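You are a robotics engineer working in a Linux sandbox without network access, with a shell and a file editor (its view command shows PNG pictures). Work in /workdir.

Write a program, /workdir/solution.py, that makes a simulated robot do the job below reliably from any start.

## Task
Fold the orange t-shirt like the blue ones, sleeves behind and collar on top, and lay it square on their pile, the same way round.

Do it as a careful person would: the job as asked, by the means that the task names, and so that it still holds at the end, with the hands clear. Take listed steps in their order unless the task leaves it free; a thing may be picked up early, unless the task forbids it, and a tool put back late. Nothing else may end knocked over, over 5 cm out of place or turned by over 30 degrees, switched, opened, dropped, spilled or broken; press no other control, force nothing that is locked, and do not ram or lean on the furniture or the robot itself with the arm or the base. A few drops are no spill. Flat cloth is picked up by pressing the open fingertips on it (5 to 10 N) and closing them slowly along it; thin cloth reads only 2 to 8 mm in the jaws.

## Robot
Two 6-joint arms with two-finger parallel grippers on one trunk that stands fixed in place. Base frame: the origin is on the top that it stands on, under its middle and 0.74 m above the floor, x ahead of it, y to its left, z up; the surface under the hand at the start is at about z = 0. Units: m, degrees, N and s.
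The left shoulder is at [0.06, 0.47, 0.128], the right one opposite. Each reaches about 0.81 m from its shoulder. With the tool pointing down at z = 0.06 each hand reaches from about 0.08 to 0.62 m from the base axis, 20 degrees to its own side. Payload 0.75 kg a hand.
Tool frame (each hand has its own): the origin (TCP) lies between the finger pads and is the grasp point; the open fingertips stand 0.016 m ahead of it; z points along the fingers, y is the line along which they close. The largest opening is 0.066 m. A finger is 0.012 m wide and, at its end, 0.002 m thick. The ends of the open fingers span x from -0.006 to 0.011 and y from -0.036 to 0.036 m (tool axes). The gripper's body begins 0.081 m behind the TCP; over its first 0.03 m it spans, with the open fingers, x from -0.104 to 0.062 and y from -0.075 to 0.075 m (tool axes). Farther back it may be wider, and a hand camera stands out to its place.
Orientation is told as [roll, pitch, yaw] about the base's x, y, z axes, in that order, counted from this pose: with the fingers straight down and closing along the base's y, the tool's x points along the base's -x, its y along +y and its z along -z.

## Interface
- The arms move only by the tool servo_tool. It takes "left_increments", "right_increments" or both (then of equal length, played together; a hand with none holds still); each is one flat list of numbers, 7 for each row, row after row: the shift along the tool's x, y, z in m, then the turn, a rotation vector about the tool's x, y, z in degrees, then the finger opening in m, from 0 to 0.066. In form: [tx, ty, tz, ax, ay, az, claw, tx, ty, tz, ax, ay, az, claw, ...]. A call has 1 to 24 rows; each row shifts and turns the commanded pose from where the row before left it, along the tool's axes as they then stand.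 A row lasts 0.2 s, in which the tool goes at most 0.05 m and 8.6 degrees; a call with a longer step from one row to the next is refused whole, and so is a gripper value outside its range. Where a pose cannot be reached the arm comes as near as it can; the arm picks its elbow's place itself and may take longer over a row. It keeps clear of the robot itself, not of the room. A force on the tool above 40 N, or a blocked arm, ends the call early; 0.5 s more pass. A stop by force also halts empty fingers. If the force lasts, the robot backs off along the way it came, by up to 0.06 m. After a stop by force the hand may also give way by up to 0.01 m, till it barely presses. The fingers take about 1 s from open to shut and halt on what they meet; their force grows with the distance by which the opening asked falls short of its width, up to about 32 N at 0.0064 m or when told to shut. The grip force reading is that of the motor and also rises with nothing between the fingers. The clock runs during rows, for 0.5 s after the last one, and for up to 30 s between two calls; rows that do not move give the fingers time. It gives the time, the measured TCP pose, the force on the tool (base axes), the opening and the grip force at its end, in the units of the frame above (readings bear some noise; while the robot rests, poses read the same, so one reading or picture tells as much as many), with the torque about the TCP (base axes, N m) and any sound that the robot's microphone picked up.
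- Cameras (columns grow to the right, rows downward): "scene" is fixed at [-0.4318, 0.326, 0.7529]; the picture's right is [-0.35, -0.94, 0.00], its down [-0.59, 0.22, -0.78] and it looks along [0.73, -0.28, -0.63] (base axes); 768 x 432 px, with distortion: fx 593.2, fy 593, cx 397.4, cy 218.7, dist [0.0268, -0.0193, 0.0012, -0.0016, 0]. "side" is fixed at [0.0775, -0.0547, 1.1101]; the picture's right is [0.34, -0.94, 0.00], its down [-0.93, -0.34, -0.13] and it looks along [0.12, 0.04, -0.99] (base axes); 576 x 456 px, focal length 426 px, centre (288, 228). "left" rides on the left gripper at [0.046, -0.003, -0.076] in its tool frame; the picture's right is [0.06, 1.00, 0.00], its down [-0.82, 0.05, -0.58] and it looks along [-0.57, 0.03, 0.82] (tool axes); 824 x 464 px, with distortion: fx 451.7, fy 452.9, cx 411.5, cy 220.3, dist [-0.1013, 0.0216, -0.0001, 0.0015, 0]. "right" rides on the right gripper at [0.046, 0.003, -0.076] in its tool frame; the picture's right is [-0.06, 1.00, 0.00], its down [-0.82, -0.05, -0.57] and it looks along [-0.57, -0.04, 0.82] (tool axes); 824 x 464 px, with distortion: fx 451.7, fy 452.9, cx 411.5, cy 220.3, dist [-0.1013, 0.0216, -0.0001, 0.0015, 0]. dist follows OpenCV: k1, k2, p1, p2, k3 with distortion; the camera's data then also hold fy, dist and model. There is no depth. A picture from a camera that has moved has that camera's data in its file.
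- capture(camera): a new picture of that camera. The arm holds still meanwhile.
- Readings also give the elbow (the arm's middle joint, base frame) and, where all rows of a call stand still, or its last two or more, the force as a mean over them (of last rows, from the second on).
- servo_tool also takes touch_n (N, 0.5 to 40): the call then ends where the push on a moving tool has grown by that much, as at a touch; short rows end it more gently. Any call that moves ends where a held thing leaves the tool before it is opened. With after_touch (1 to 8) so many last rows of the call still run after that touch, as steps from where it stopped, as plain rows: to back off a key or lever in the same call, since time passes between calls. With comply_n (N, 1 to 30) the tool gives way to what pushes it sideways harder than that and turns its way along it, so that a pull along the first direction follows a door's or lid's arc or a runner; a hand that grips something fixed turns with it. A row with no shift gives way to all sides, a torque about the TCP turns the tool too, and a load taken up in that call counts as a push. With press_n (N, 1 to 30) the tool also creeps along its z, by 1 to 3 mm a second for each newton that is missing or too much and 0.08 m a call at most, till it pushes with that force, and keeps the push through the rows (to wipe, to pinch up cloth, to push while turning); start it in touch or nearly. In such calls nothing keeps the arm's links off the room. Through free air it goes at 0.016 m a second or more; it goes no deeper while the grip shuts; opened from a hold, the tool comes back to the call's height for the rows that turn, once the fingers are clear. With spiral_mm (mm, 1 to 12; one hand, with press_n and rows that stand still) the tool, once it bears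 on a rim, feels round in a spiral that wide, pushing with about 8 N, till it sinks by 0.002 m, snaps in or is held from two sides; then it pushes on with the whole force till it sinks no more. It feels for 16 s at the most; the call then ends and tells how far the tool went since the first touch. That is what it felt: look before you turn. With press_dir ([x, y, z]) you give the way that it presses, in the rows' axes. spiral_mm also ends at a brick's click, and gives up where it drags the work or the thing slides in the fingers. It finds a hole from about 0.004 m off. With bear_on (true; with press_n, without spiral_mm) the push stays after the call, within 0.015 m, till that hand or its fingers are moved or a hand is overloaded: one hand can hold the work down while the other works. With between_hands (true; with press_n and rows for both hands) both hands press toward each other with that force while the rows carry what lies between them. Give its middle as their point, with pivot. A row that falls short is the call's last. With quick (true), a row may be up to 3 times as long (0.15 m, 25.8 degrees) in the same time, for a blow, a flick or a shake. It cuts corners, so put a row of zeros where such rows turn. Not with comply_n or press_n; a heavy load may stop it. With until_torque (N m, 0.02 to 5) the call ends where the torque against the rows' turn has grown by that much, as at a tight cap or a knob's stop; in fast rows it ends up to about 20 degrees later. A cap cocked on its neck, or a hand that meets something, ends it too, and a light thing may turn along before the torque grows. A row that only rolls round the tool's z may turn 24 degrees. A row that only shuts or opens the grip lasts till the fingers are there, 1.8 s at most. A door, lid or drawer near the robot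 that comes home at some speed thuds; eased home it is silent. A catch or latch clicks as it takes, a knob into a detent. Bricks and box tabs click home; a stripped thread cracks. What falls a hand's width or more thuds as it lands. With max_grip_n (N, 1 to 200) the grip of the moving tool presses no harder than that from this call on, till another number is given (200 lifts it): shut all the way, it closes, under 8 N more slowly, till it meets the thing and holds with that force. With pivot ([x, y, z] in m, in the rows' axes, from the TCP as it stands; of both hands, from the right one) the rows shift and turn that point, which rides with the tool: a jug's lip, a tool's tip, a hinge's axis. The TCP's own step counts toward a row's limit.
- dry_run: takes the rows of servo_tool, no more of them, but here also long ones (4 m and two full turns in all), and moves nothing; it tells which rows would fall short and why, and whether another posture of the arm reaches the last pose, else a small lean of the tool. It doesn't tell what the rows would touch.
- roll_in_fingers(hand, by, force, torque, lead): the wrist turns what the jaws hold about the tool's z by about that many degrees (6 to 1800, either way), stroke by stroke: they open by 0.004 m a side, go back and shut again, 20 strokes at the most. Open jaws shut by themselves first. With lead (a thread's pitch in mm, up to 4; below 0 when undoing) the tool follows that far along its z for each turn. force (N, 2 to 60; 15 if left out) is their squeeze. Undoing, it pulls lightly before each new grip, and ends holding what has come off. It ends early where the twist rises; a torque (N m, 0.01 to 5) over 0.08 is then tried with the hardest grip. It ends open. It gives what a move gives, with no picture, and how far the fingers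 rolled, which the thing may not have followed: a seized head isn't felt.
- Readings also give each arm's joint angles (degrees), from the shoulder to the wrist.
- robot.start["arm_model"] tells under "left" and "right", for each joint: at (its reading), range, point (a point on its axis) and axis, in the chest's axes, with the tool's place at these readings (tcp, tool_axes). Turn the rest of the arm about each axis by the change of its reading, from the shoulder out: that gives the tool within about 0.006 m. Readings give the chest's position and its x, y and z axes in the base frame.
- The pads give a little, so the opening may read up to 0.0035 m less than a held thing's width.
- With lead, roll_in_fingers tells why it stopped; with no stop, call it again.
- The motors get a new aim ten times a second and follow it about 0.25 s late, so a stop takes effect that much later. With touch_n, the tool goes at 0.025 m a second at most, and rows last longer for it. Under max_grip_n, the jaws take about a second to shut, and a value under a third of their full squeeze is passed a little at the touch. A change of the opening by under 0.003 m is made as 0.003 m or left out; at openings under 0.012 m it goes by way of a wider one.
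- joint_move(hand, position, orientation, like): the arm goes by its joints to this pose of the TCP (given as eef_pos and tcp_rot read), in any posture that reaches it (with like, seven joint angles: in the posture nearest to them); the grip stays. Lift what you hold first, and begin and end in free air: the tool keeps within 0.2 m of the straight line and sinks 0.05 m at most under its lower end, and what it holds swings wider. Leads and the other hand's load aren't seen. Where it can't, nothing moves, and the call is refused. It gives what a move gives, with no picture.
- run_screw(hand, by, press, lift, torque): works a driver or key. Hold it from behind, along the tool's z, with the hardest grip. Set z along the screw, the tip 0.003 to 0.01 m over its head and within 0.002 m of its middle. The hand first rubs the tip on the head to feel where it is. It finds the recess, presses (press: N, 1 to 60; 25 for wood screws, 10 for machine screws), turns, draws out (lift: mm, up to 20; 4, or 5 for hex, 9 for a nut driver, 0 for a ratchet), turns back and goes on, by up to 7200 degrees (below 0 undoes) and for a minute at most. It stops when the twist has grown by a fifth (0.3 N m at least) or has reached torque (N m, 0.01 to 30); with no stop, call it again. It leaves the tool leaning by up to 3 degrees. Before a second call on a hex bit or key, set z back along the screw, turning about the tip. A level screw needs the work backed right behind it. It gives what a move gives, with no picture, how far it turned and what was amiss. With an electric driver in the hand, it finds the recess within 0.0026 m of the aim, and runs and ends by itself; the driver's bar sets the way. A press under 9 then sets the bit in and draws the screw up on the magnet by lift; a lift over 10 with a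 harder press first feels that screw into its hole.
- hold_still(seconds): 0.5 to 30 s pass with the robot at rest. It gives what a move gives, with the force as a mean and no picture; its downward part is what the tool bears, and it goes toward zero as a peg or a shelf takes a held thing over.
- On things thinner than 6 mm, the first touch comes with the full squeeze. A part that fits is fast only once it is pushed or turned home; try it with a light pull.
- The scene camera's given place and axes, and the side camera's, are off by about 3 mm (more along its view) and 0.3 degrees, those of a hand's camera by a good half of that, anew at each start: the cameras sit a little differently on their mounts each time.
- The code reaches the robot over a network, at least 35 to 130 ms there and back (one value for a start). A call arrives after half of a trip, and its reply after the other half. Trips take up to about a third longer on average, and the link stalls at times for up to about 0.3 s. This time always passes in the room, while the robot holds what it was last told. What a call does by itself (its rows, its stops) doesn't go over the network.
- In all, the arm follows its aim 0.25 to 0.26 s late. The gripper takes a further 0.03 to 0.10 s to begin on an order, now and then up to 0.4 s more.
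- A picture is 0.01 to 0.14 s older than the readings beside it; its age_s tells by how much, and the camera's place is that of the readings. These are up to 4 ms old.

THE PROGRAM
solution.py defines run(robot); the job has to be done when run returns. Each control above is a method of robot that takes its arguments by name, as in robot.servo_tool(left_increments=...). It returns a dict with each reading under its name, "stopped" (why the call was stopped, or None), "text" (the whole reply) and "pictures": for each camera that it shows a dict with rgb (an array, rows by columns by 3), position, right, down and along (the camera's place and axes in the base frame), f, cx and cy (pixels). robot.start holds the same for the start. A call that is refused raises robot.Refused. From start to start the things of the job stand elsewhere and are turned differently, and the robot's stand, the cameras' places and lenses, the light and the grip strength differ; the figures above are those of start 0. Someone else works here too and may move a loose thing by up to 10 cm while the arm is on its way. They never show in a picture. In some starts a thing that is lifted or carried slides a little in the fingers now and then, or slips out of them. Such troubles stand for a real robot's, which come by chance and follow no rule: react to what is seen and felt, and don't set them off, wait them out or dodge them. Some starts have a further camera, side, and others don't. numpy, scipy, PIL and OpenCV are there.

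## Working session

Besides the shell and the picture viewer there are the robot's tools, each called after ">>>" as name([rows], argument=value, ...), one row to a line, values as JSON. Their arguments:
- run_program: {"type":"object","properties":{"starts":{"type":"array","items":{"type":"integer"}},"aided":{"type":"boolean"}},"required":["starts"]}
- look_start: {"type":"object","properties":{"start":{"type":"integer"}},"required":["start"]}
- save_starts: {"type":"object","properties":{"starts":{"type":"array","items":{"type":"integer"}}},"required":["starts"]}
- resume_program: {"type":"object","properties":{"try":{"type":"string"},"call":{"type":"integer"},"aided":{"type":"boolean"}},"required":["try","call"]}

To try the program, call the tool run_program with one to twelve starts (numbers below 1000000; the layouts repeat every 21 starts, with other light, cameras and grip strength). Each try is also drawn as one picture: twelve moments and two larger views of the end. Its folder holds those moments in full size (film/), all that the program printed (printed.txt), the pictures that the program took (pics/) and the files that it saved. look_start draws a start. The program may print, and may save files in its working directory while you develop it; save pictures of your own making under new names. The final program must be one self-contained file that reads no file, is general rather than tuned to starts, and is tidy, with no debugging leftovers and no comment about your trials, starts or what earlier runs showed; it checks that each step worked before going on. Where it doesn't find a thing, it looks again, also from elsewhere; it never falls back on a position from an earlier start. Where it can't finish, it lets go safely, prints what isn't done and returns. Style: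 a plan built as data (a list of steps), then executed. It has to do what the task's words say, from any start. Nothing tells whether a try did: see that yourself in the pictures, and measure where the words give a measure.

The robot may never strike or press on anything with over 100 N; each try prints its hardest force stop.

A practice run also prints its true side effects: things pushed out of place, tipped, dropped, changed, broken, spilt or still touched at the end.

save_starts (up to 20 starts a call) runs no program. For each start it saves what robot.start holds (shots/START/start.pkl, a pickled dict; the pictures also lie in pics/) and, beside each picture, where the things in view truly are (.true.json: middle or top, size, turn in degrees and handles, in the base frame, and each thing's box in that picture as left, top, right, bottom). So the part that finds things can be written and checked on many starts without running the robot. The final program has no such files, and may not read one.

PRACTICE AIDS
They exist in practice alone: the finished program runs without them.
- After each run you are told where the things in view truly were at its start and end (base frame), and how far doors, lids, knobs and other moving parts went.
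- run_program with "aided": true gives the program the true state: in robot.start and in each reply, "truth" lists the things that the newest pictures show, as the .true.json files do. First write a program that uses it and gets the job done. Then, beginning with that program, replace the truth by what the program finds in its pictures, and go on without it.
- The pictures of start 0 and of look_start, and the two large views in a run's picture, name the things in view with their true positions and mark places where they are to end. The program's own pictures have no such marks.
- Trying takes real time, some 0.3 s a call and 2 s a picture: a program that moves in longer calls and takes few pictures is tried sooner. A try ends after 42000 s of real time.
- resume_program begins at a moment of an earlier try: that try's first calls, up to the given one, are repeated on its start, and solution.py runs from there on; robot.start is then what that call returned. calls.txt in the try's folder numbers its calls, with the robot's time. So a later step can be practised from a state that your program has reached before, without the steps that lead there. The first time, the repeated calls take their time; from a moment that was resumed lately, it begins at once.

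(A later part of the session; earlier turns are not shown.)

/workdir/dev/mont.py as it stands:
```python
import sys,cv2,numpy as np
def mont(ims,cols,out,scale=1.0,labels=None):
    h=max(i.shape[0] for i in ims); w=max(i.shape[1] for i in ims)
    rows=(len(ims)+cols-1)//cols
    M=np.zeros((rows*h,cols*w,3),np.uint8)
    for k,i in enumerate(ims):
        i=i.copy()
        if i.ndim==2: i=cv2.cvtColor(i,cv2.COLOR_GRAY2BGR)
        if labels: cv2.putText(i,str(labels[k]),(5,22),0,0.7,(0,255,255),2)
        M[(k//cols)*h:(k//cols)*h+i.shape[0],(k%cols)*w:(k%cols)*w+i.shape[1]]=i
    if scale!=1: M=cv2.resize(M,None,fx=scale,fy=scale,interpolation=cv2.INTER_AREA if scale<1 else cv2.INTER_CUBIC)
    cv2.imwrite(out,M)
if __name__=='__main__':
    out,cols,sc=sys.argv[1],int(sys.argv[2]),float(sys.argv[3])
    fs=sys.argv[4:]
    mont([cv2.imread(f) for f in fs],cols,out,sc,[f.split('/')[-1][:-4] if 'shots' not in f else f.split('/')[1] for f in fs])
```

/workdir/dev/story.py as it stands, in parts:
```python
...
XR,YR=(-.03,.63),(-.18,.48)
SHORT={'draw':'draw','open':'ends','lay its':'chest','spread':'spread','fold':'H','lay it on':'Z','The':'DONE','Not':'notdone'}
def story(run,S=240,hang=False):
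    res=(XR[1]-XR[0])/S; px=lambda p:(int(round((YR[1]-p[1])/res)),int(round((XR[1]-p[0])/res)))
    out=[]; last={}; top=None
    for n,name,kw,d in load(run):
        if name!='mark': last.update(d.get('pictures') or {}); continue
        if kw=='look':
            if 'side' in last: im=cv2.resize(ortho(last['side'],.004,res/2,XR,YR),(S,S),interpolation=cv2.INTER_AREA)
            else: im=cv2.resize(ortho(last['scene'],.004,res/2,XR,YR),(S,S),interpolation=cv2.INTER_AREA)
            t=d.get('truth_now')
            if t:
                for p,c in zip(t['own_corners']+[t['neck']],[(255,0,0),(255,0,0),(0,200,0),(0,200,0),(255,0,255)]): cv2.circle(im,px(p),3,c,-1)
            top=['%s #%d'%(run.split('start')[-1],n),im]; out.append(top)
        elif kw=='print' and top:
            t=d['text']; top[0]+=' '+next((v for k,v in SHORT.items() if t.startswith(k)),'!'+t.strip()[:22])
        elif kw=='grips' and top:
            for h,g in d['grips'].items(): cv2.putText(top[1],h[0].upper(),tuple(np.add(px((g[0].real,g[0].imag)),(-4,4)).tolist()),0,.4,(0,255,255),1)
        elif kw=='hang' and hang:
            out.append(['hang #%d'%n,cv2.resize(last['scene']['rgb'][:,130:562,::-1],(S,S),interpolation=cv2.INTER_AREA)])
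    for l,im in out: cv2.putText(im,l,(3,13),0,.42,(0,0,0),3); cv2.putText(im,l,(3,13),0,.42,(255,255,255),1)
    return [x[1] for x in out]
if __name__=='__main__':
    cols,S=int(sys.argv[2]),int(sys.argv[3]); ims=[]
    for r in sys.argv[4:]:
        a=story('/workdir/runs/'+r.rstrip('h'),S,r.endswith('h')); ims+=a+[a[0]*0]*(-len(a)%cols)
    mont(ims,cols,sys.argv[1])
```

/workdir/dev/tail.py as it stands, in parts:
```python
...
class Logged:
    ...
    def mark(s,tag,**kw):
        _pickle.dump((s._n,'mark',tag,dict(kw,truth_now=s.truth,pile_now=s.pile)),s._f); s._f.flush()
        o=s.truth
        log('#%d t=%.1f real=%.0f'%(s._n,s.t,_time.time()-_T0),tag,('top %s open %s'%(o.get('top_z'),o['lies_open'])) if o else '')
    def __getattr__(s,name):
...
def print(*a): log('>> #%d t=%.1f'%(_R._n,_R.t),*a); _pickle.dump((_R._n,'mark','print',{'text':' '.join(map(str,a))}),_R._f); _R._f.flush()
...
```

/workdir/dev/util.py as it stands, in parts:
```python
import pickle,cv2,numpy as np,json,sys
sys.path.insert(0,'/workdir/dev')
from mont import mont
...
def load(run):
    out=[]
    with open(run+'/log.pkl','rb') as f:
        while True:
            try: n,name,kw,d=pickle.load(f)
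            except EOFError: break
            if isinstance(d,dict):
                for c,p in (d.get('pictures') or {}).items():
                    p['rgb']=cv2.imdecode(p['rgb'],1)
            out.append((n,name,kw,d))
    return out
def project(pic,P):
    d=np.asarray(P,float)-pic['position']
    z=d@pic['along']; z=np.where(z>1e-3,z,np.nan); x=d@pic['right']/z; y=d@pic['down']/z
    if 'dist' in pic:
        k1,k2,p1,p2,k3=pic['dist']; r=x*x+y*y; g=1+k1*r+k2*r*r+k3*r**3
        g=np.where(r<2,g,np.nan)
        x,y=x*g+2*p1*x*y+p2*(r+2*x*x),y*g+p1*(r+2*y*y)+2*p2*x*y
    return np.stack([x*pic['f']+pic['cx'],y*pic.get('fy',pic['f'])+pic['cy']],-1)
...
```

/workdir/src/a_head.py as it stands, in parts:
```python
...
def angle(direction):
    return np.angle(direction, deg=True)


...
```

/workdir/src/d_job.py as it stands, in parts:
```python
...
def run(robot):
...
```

View /workdir/view/a.png

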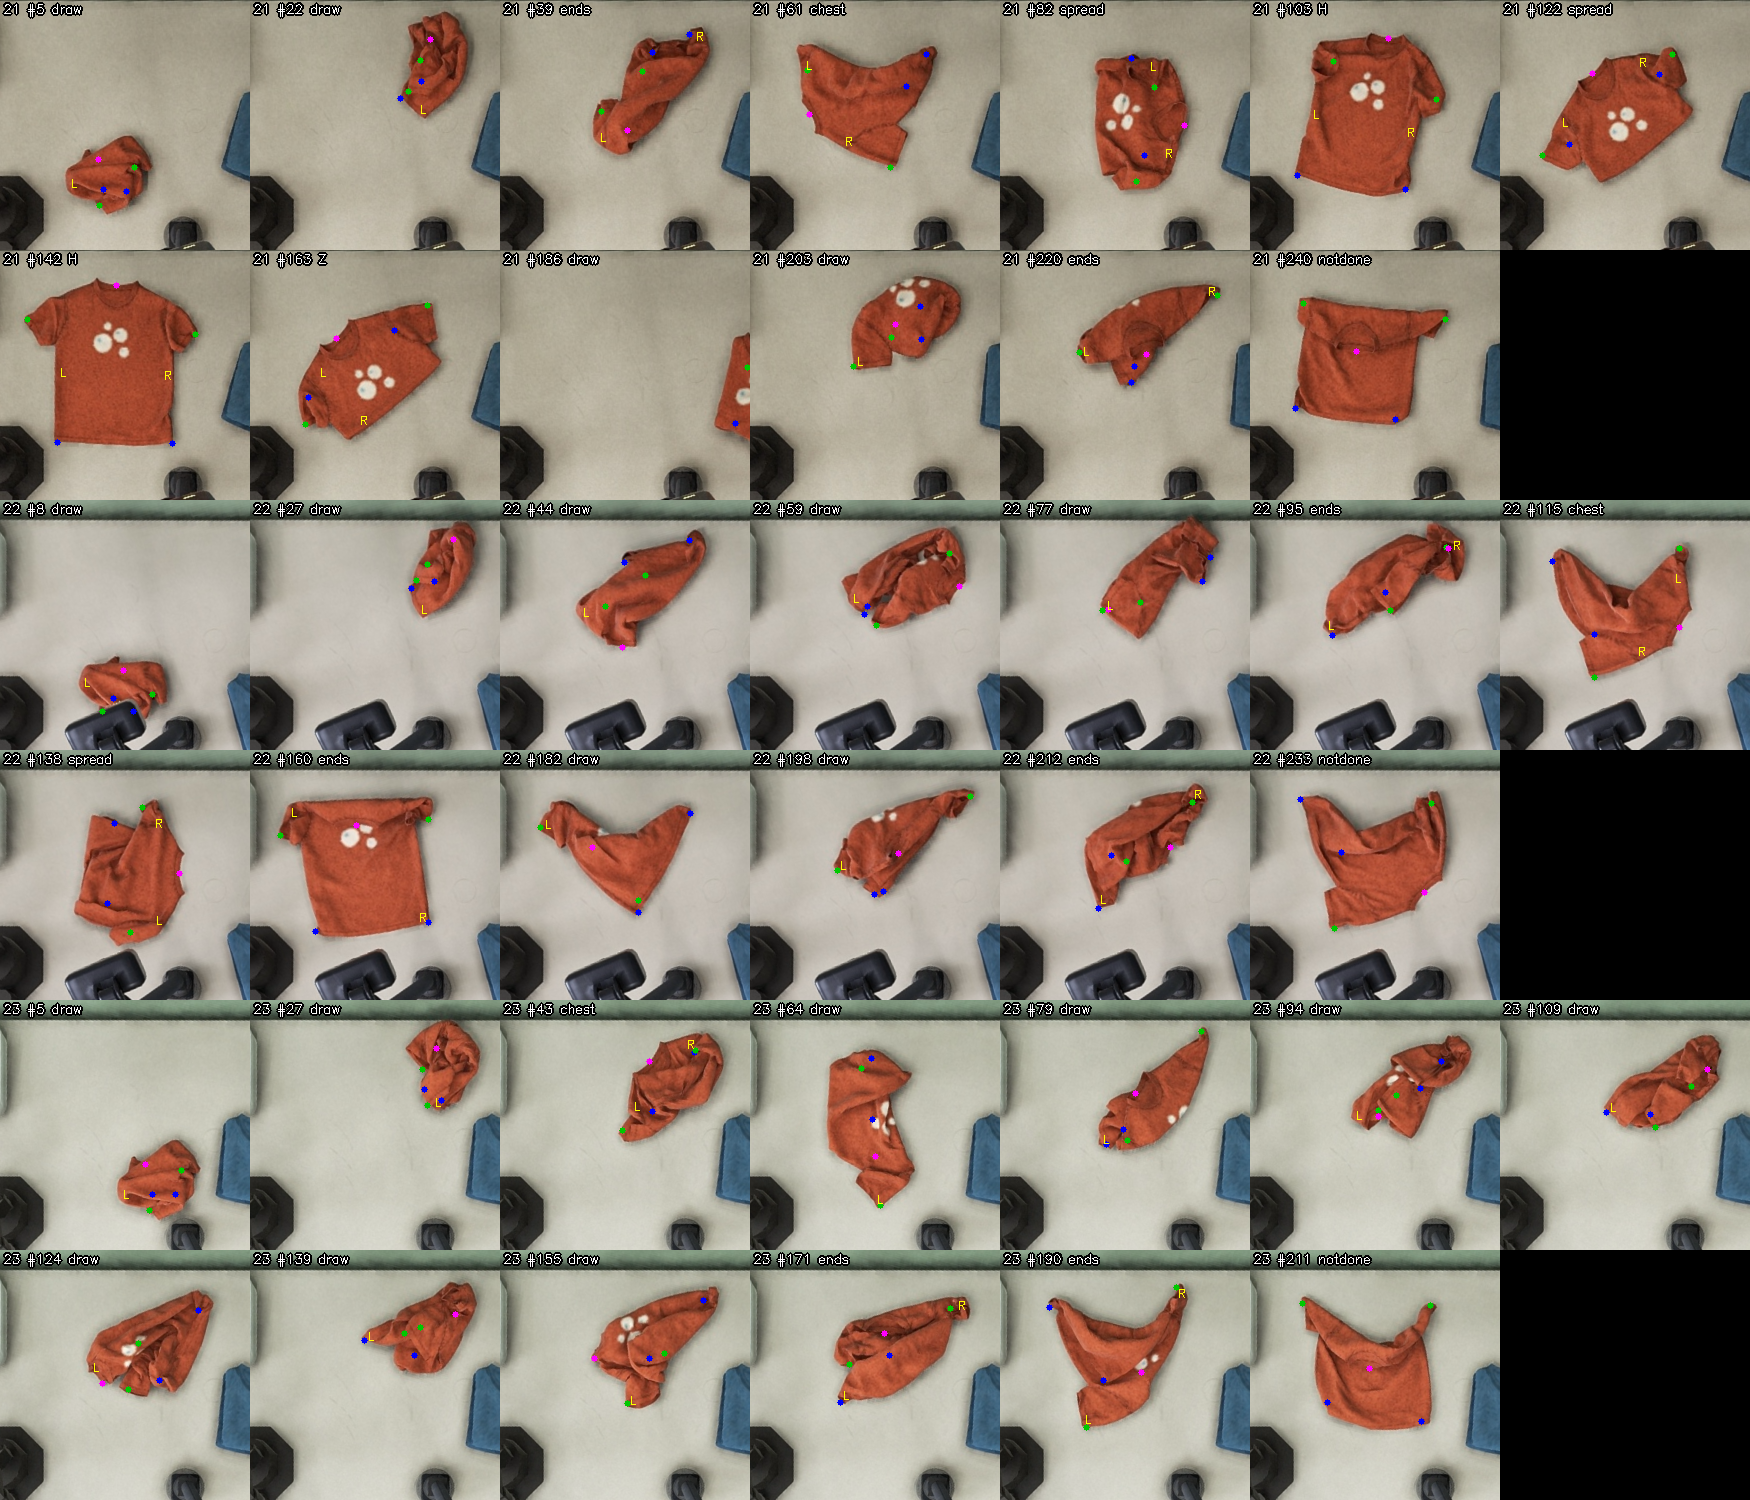

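```bash
cd /workdir; python3 dev/story.py view/a.png 7 250 037_start24 037_start25 037_start26;  python3 dev/story.py view/b.png 7 250 037_start27 037_start28 037_start29; python3 dev/story.py view/c.png 7 250 037_start30 037_start31 037_start32
```

```text
(no output)
```

View /workdir/view/a.png

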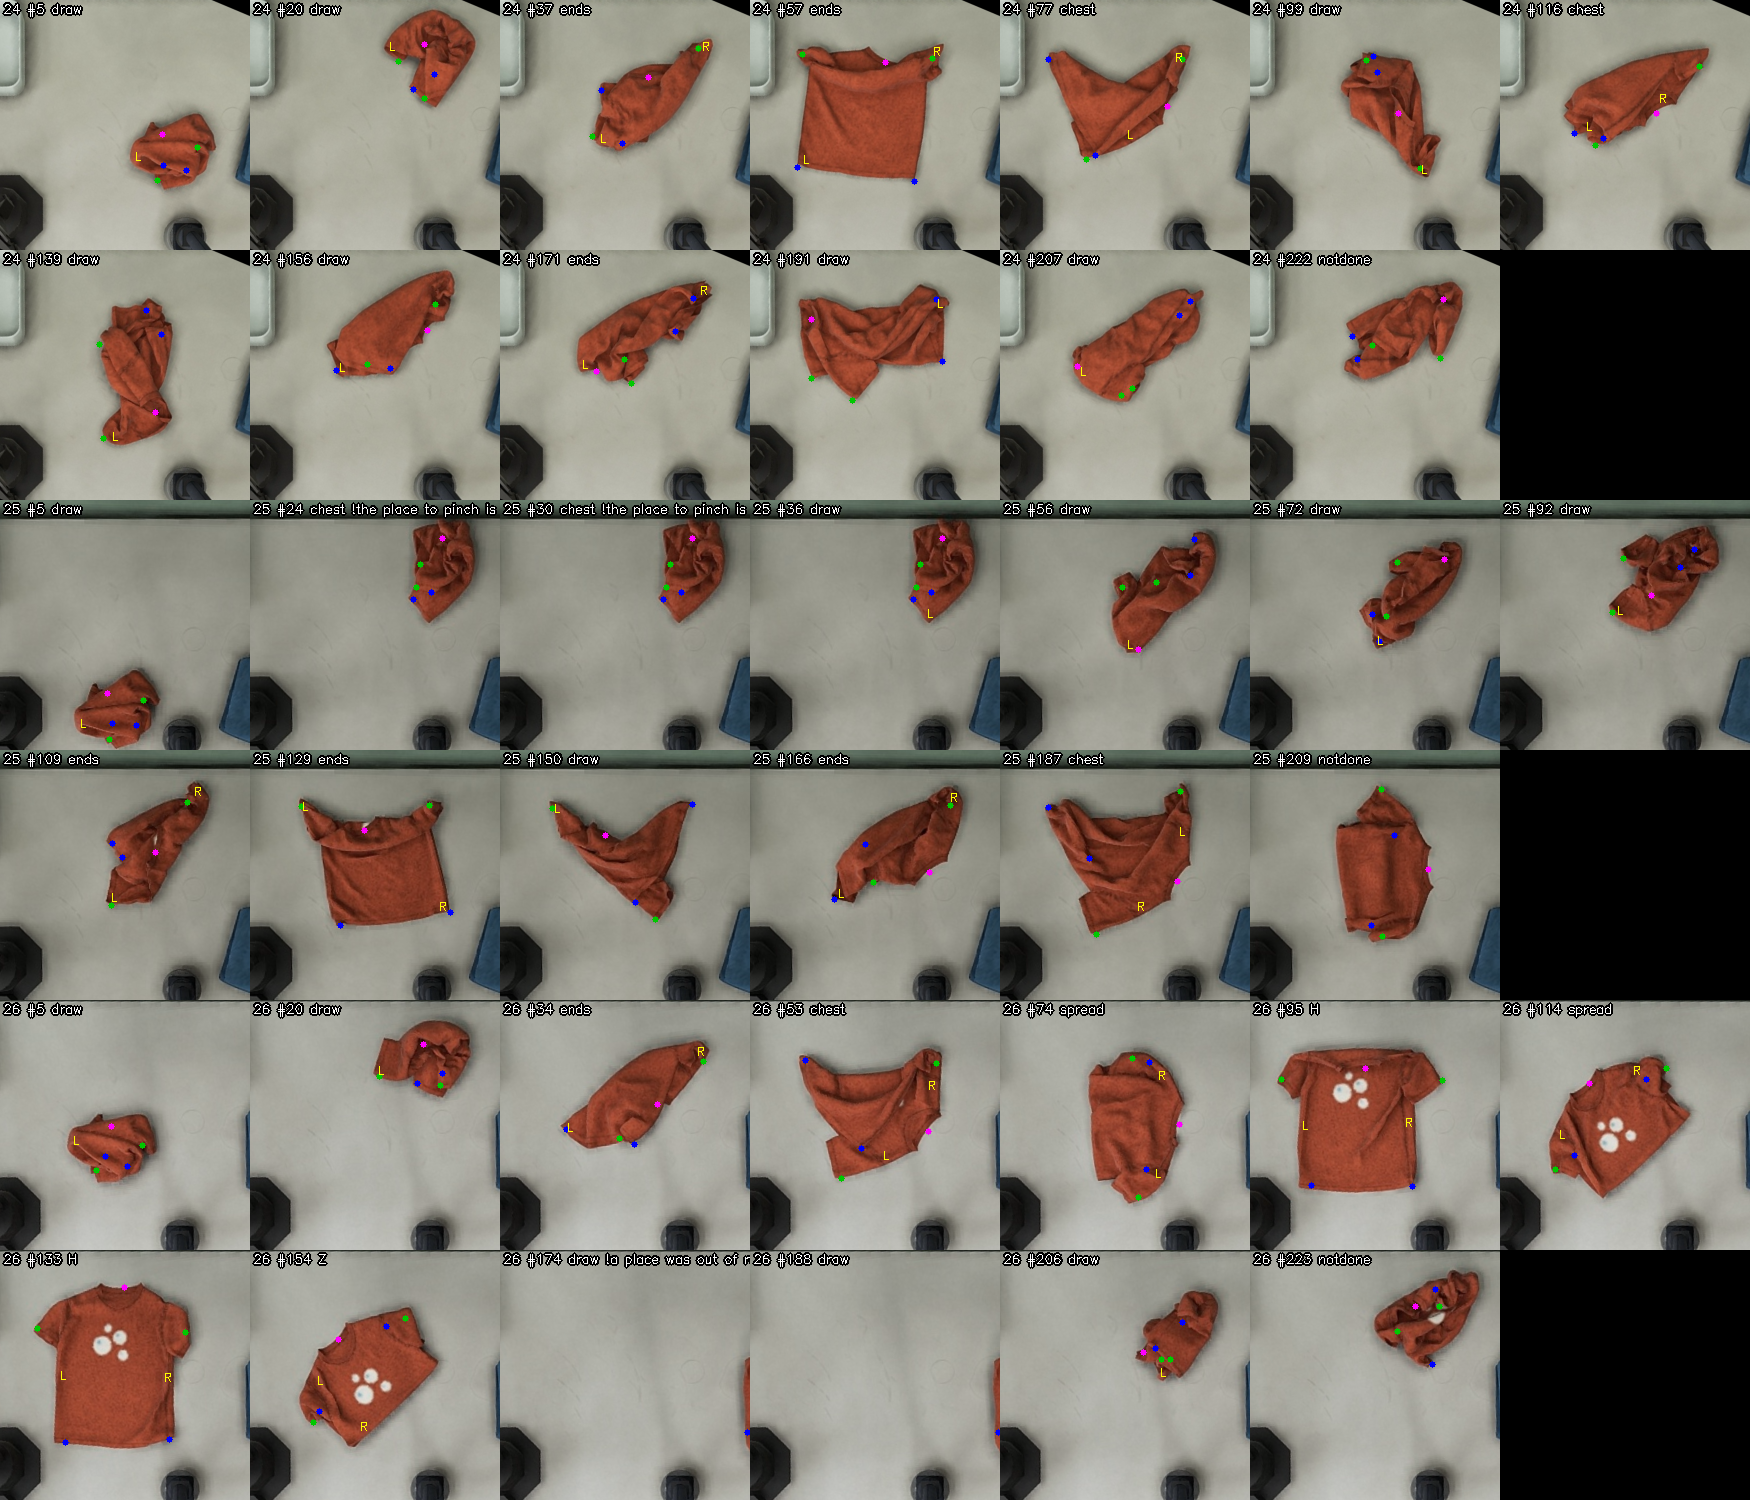

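View /workdir/view/b.png

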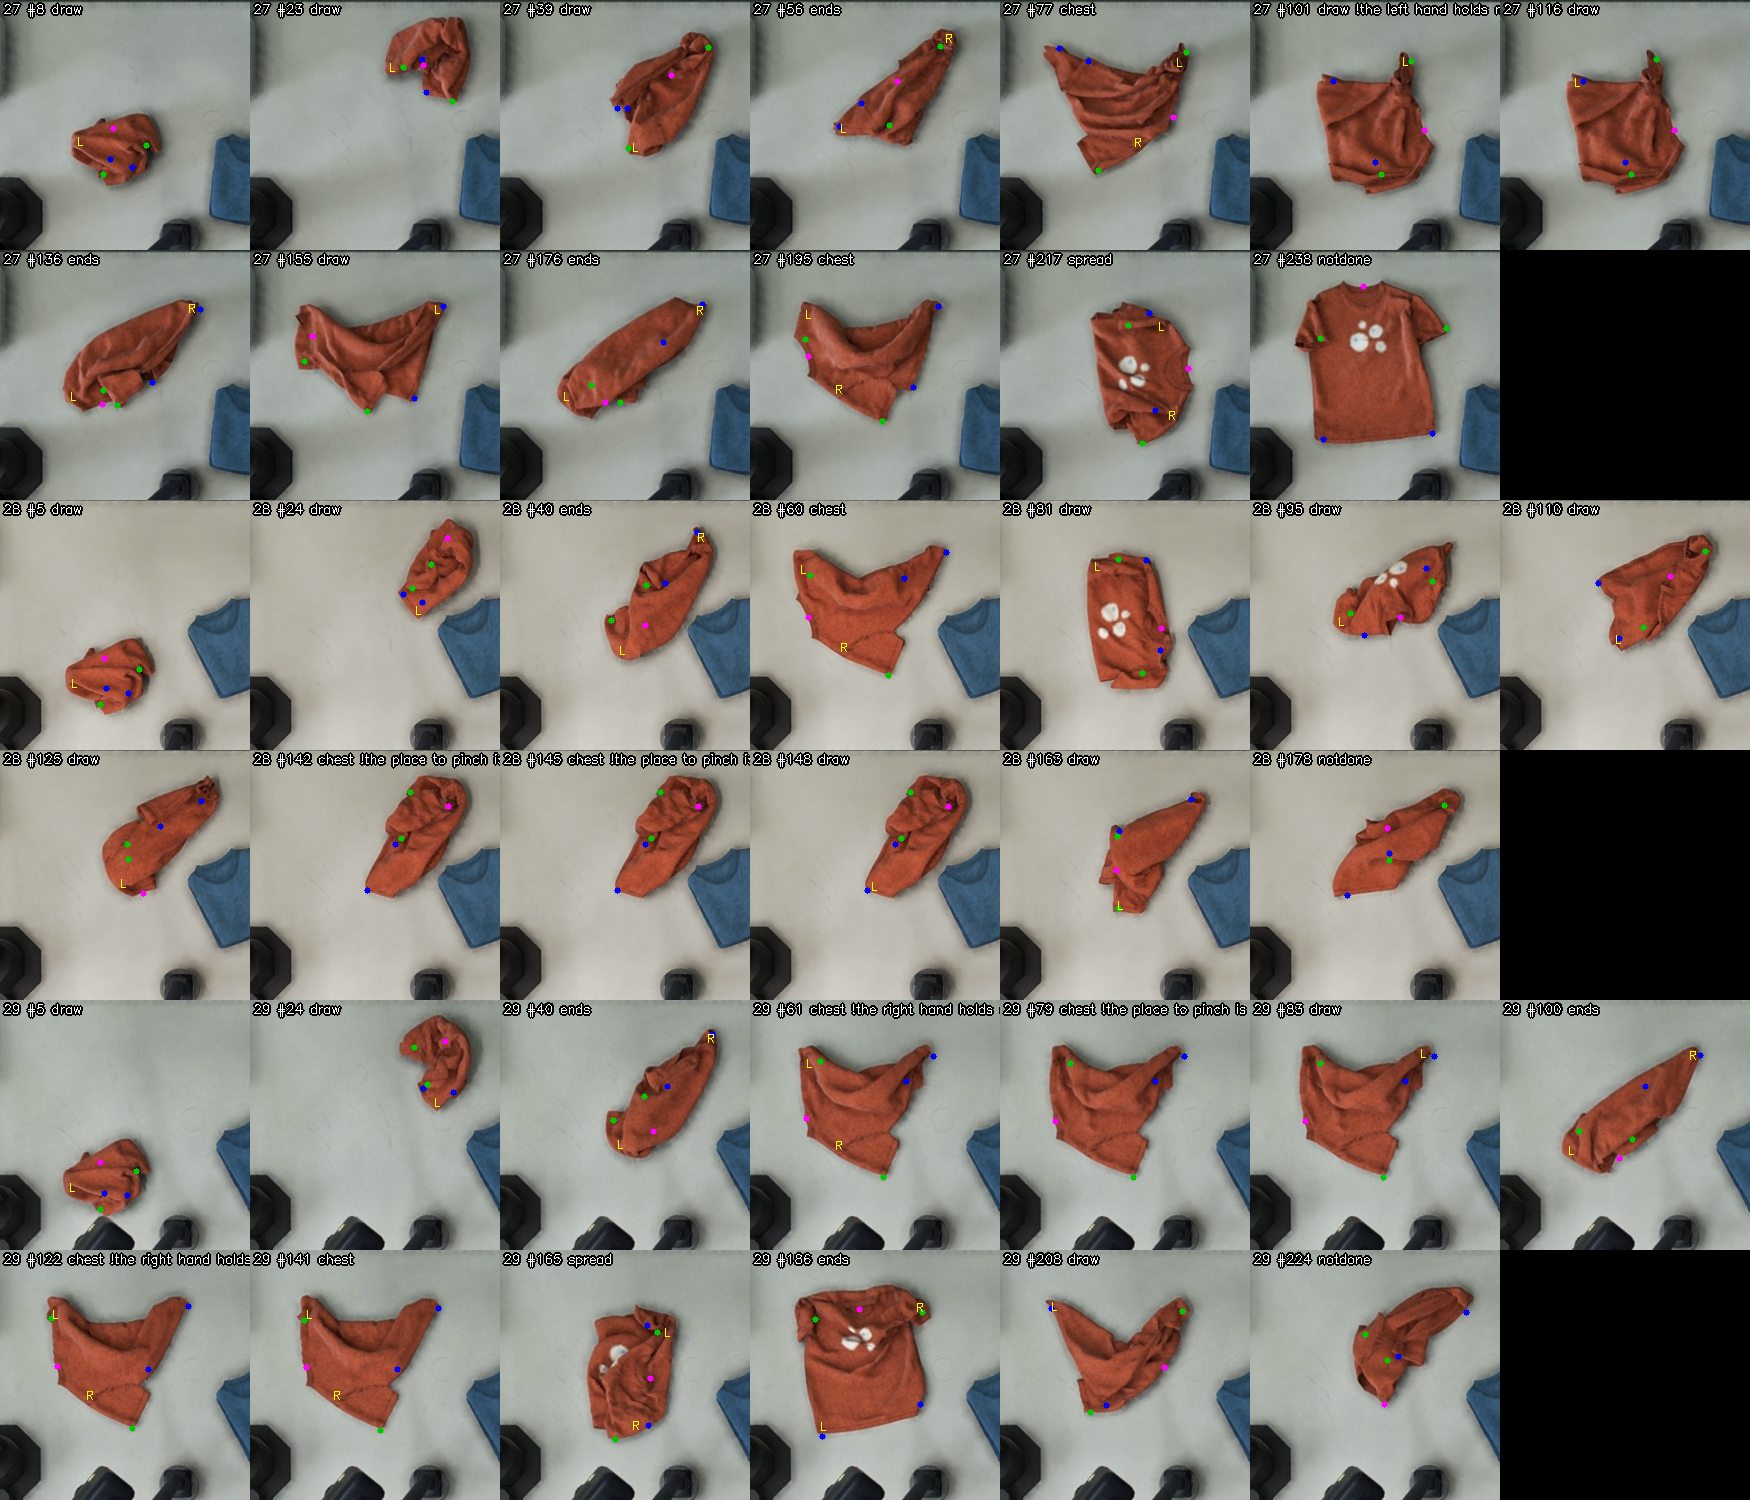

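View /workdir/view/c.png

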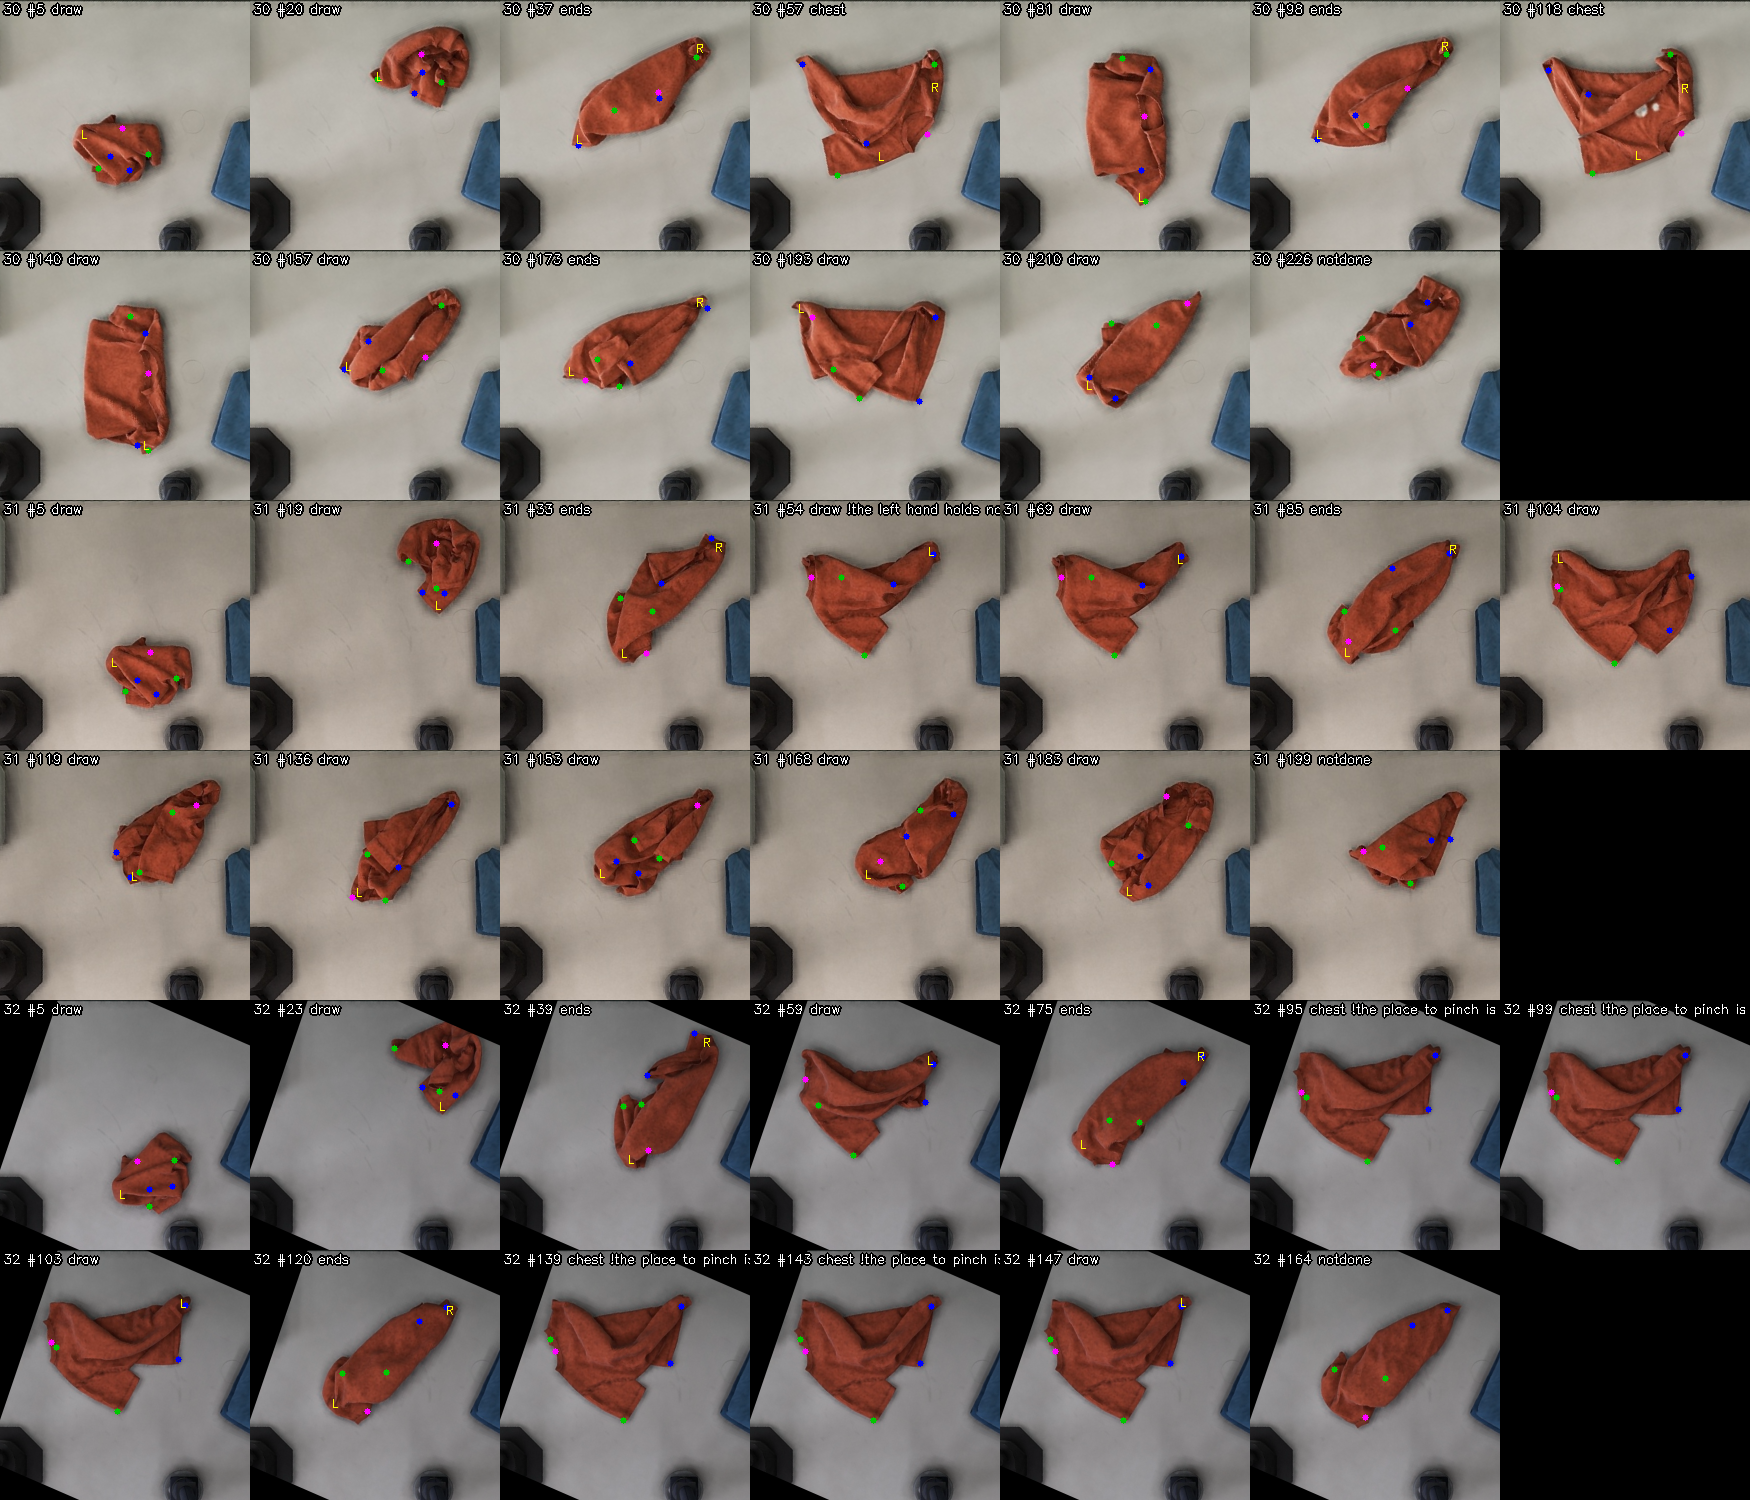

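```bash
cd /workdir; cat > dev/pack.py <<'E'
"""pack.py out.png run... : each halved state and the package it gave, in the true pile's frame"""
import sys,glob; sys.path.insert(0,'/workdir/dev')
from util import *
S=300
def om(rgb): f=rgb.astype(float); return (f[...,0]-f[...,1])/(f.sum(-1)+30)>.17
def crop(pic,P,w):
    u,v=project(pic,P).astype(int); rgb=pic['rgb']; y0=min(max(v-w,0),rgb.shape[0]-2*w); x0=min(max(u-w,0),rgb.shape[1]-2*w)
    return cv2.resize(rgb[y0:y0+2*w,x0:x0+2*w,::-1],(S,S),interpolation=cv2.INTER_CUBIC)
def top(pic,c,an,z,h,t=None):
    u=np.array([np.cos(np.radians(an)),np.sin(np.radians(an))]); v=np.array([-u[1],u[0]]); k=np.linspace(h,-h,S)
    P=np.array(c[:2])+k[:,None,None]*u+k[None,:,None]*v; uv=np.nan_to_num(project(pic,np.dstack([P,P[...,0]*0+z]))).astype(np.float32)
    rgb=cv2.remap(pic['rgb'],uv[...,0],uv[...,1],cv2.INTER_CUBIC); im=rgb[...,::-1].copy(); px=lambda t:int(round((h-t)/2/h*(S-1)))
    if t:
        for p,col in zip(t['own_corners']+[t['neck']],[(255,0,0),(255,0,0),(0,200,0),(0,200,0),(255,0,255)]): q=np.array(p[:2])-c[:2]; cv2.circle(im,(px(q@v),px(q@u)),3,col,-1)
    return im,om(rgb),k,px,u,v
def pack(run,hang=True):
    last={}; out=[]; z=False; lab=run.split('start')[-1]; half=None
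    for n,name,kw,d in load(run):
        if name!='mark': last.update(d.get('pictures') or {}); continue
        cam=last.get('side',last.get('scene'))
        if kw=='print':
            if d['text'].startswith('lay it on'): z=True; out.append((lab+' #%d'%n,half))
            elif z: z=False
        if kw=='grips' and z:
            for h,g in d['grips'].items():
                q=np.array([g[0].real,g[0].imag])-hc; cv2.putText(half,h[0].upper(),(hp[0](q@hp[2])-4,hp[0](q@hp[1])+4),0,.4,(0,255,255),1)
        if kw=='hang' and z and hang and not any(l==lab+' hang%d'%len(out) for l,_ in out):
            if out[-1][0].endswith('hang'): continue
            out.append((lab+' hang',crop(last['scene'],[pl[0],pl[1]+.05,.2],130)))
        if kw=='look':
            t=d['truth_now']; p=d['pile_now']; o,ax=d['pile']
            pl=(p['centre'][0],p['centre'][1],p['yaw']+90) if p else (o.real,o.imag,np.angle(ax,deg=True))
            if z and 'package' in d['left_at']:
                im,m,k,px,u,v=top(cam,pl,pl[2],.055,.17,t); cv2.rectangle(im,(px(.0945),px(.1145)),(px(-.0945),px(-.1145)),(0,255,255),1)
                ex=lambda r:(round(1000*k[r].max()),round(1000*k[r].min())) if r.any() else (0,0)
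                print(lab,'#%d'%n,t and ('top',t.get('top_z'),'open',t['lies_open']),'b',np.array([ex(m[px(a)]) for a in(.08,.04,0,-.04,-.08)]).T.tolist(),'a',np.array([ex(m[:,px(a)]) for a in(.07,.035,0,-.035,-.07)]).T.tolist(),'box',ex(m.any(0)),ex(m.any(1)))
                out.append((lab+' #%d'%n,im)); out.append((lab,crop(last['scene'],[pl[0],pl[1],.05],90))); z=False
            else:
                s=d['seen']>50; r,c=np.nonzero(s); hc=np.array([-.11+.002*r.mean(),-.5+.002*c.mean()])
                half,_,_,*hp=top(cam,hc,45,.006,.26,t)
    return out
if __name__=='__main__':
    r=sum([pack(x) for a in sys.argv[2:] for x in sorted(glob.glob('/workdir/runs/'+a))],[]); mont([x[1] for x in r],8 if len(r)>16 else 4,sys.argv[1],1 if len(r)<=16 else .8,[x[0] for x in r])
E
python3 dev/pack.py view/a.png 037_start21 037_start26; sed -n '/#163 t=.* look/,/#186 t=.* look/p' runs/037_start21/log.txt | cut -c1-170;  sed -n '/#154 t=.* look/,/#174 t=.* look/p' runs/037_start26/log.txt | cut -c1-170; grep -h pile runs/037_start21/log.txt | cut -c1-100
```

```text
21 #186 ('top', 0.074, 'open', 0.33) b [[114, 110, 106, 104, 103], [-77, -73, -76, -78, -80]] a [[99, 103, 114, 119, 105], [-144, -143, -151, -163, -155]] box (114, -82) (123, -170)
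26 #174 ('top', 0.09, 'open', 0.33) b [[104, 107, 107, 104, 104], [-55, -62, -63, -62, -63]] a [[101, 113, 115, 125, 0], [-159, -170, -170, -170, 0]] box (110, -64) (130, -170)
#163 t=226.4 real=2350 look top 0.028 open 0.57
    pile (0.254-0.221j) -15.5 True err (-3-5j) 1.5
>> #163 t=226.4 lay it on the pile with the sleeves behind
    shift -2j agree 0.95
    shift (2+4j) agree 0.97
#172 t=235.0 real=2375 grips top 0.028 open 0.57
    press #172 t=235.0 left [0.309 0.284 0.001] [ -3. -12.  76.] err [ 3. -1.  6.] F [2.0, -1.0, 10.2] op 0.0382 0.0
    press #172 t=235.0 right [0.184 0.192 0.011] [ 27. -21. -34.] err [-4.  2. 12.] F [-0.3, 4.2, 8.6] op 0.0476 0.0
    hold #175 t=242.5 left [ 0.359 -0.156  0.36 ] [67. -9. 45.] err [-8. -7. -2.] F [-8.7, 11.7, -5.0] op 0.0035 22.6
    hold #175 t=242.5 right [ 0.208 -0.1    0.36 ] [  3. -22. -87.] err [ 7.  3. -2.] F [4.4, 8.5, 4.8] op 0.005 22.7
#176 t=242.5 real=2480 hang top 0.379 open 0.11
    hold #177 t=248.3 left [ 0.34  -0.156  0.063] [ 32. -19.  41.] err [-13.  -5.  -1.] F [2.4, -8.6, 2.2] op 0.0035 22.9
    hold #177 t=248.3 right [ 0.179 -0.111  0.065] [-13. -22. -94.] err [ 4. -8.  1.] F [-0.7, -11.3, 0.0] op 0.0049 23.2
#178 t=248.3 real=2569 hang top 0.084 open 0.32
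    view (0.216-0.292j) ()
#186 t=261.2 real=2616 look top 0.074 open 0.33
#154 t=232.2 real=2351 look top 0.033 open 0.54
    pile (0.235-0.262j) 2.0 True err (-5+3j) 2.0
>> #154 t=232.2 lay it on the pile with the sleeves behind
    shift (-2-4j) agree 0.97
    shift (-4-2j) agree 0.96
#163 t=241.1 real=2394 grips top 0.033 open 0.53
    press #163 t=241.1 left [0.284 0.29  0.003] [ -1. -12.  81.] err [ 1. -1. 10.] F [1.5, 1.4, 22.1] op 0.0392 1.9
    press #163 t=241.1 right [0.165 0.187 0.01 ] [ 29. -20. -32.] err [ 0.  2. 16.] F [-1.0, 11.2, 9.6] op 0.0482 0.0
    hold #166 t=252.1 left [ 0.32  -0.163  0.361] [ 66. -11.  66.] err [-5. -4. -1.] F [-6.2, 7.4, -1.5] op 0.0036 10.2
    hold #166 t=252.1 right [ 0.148 -0.161  0.361] [  4. -21. -73.] err [ 4.  4. -1.] F [3.8, 7.8, 5.2] op 0.0029 32.3
#167 t=252.1 real=2538 hang top 0.378 open 0.16
    hold #168 t=257.8 left [ 0.297 -0.173  0.047] [ 31. -17.  64.] err [-15.  -3. -15.] F [0.0, -6.2, -2.9] op 0.0036 10.2
    hold #168 t=257.8 right [ 0.124 -0.179  0.064] [ -8. -24. -81.] err [ 2. -7.  1.] F [1.8, -8.4, -0.8] op 0.0029 32.0
#169 t=257.8 real=2609 hang top 0.095 open 0.31
#174 t=263.2 real=2640 look top 0.09 open 0.33
    pile (0.254-0.221j) -15.5 True err (-4-5j) 1.5
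    pile (0.254-0.221j) -15.6 True err (-4-5j) 1.4
    pile (0.254-0.221j) -15.7 True err (-4-4j) 1.3
    pile (0.254-0.221j) -15.7 True err (-4-4j) 1.3
    pile (0.254-0.221j) -15.8 True err (-4-4j) 1.2
    pile (0.254-0.221j) -15.8 True err (-4-4j) 1.2
    pile (0.254-0.221j) -15.6 True err (-4-4j) 1.4
    pile (0.254-0.221j) -15.6 True err (-4-4j) 1.4
    pile (0.254-0.221j) -15.5 True err (-3-5j) 1.5
>> #163 t=226.4 lay it on the pile with the sleeves behind
    pile (0.254-0.221j) -15.5 True err (-3-5j) 1.5
    pile (0.258-0.229j) -4.8 True err (-5-5j) 1.2
    pile (0.258-0.23j) -4.4 True err (-5-6j) 1.6
    pile (0.258-0.23j) -4.9 True err (-5-5j) 1.1
>> #240 t=337.2 Not done: the shirt does not lie neatly folded on the pile.
```

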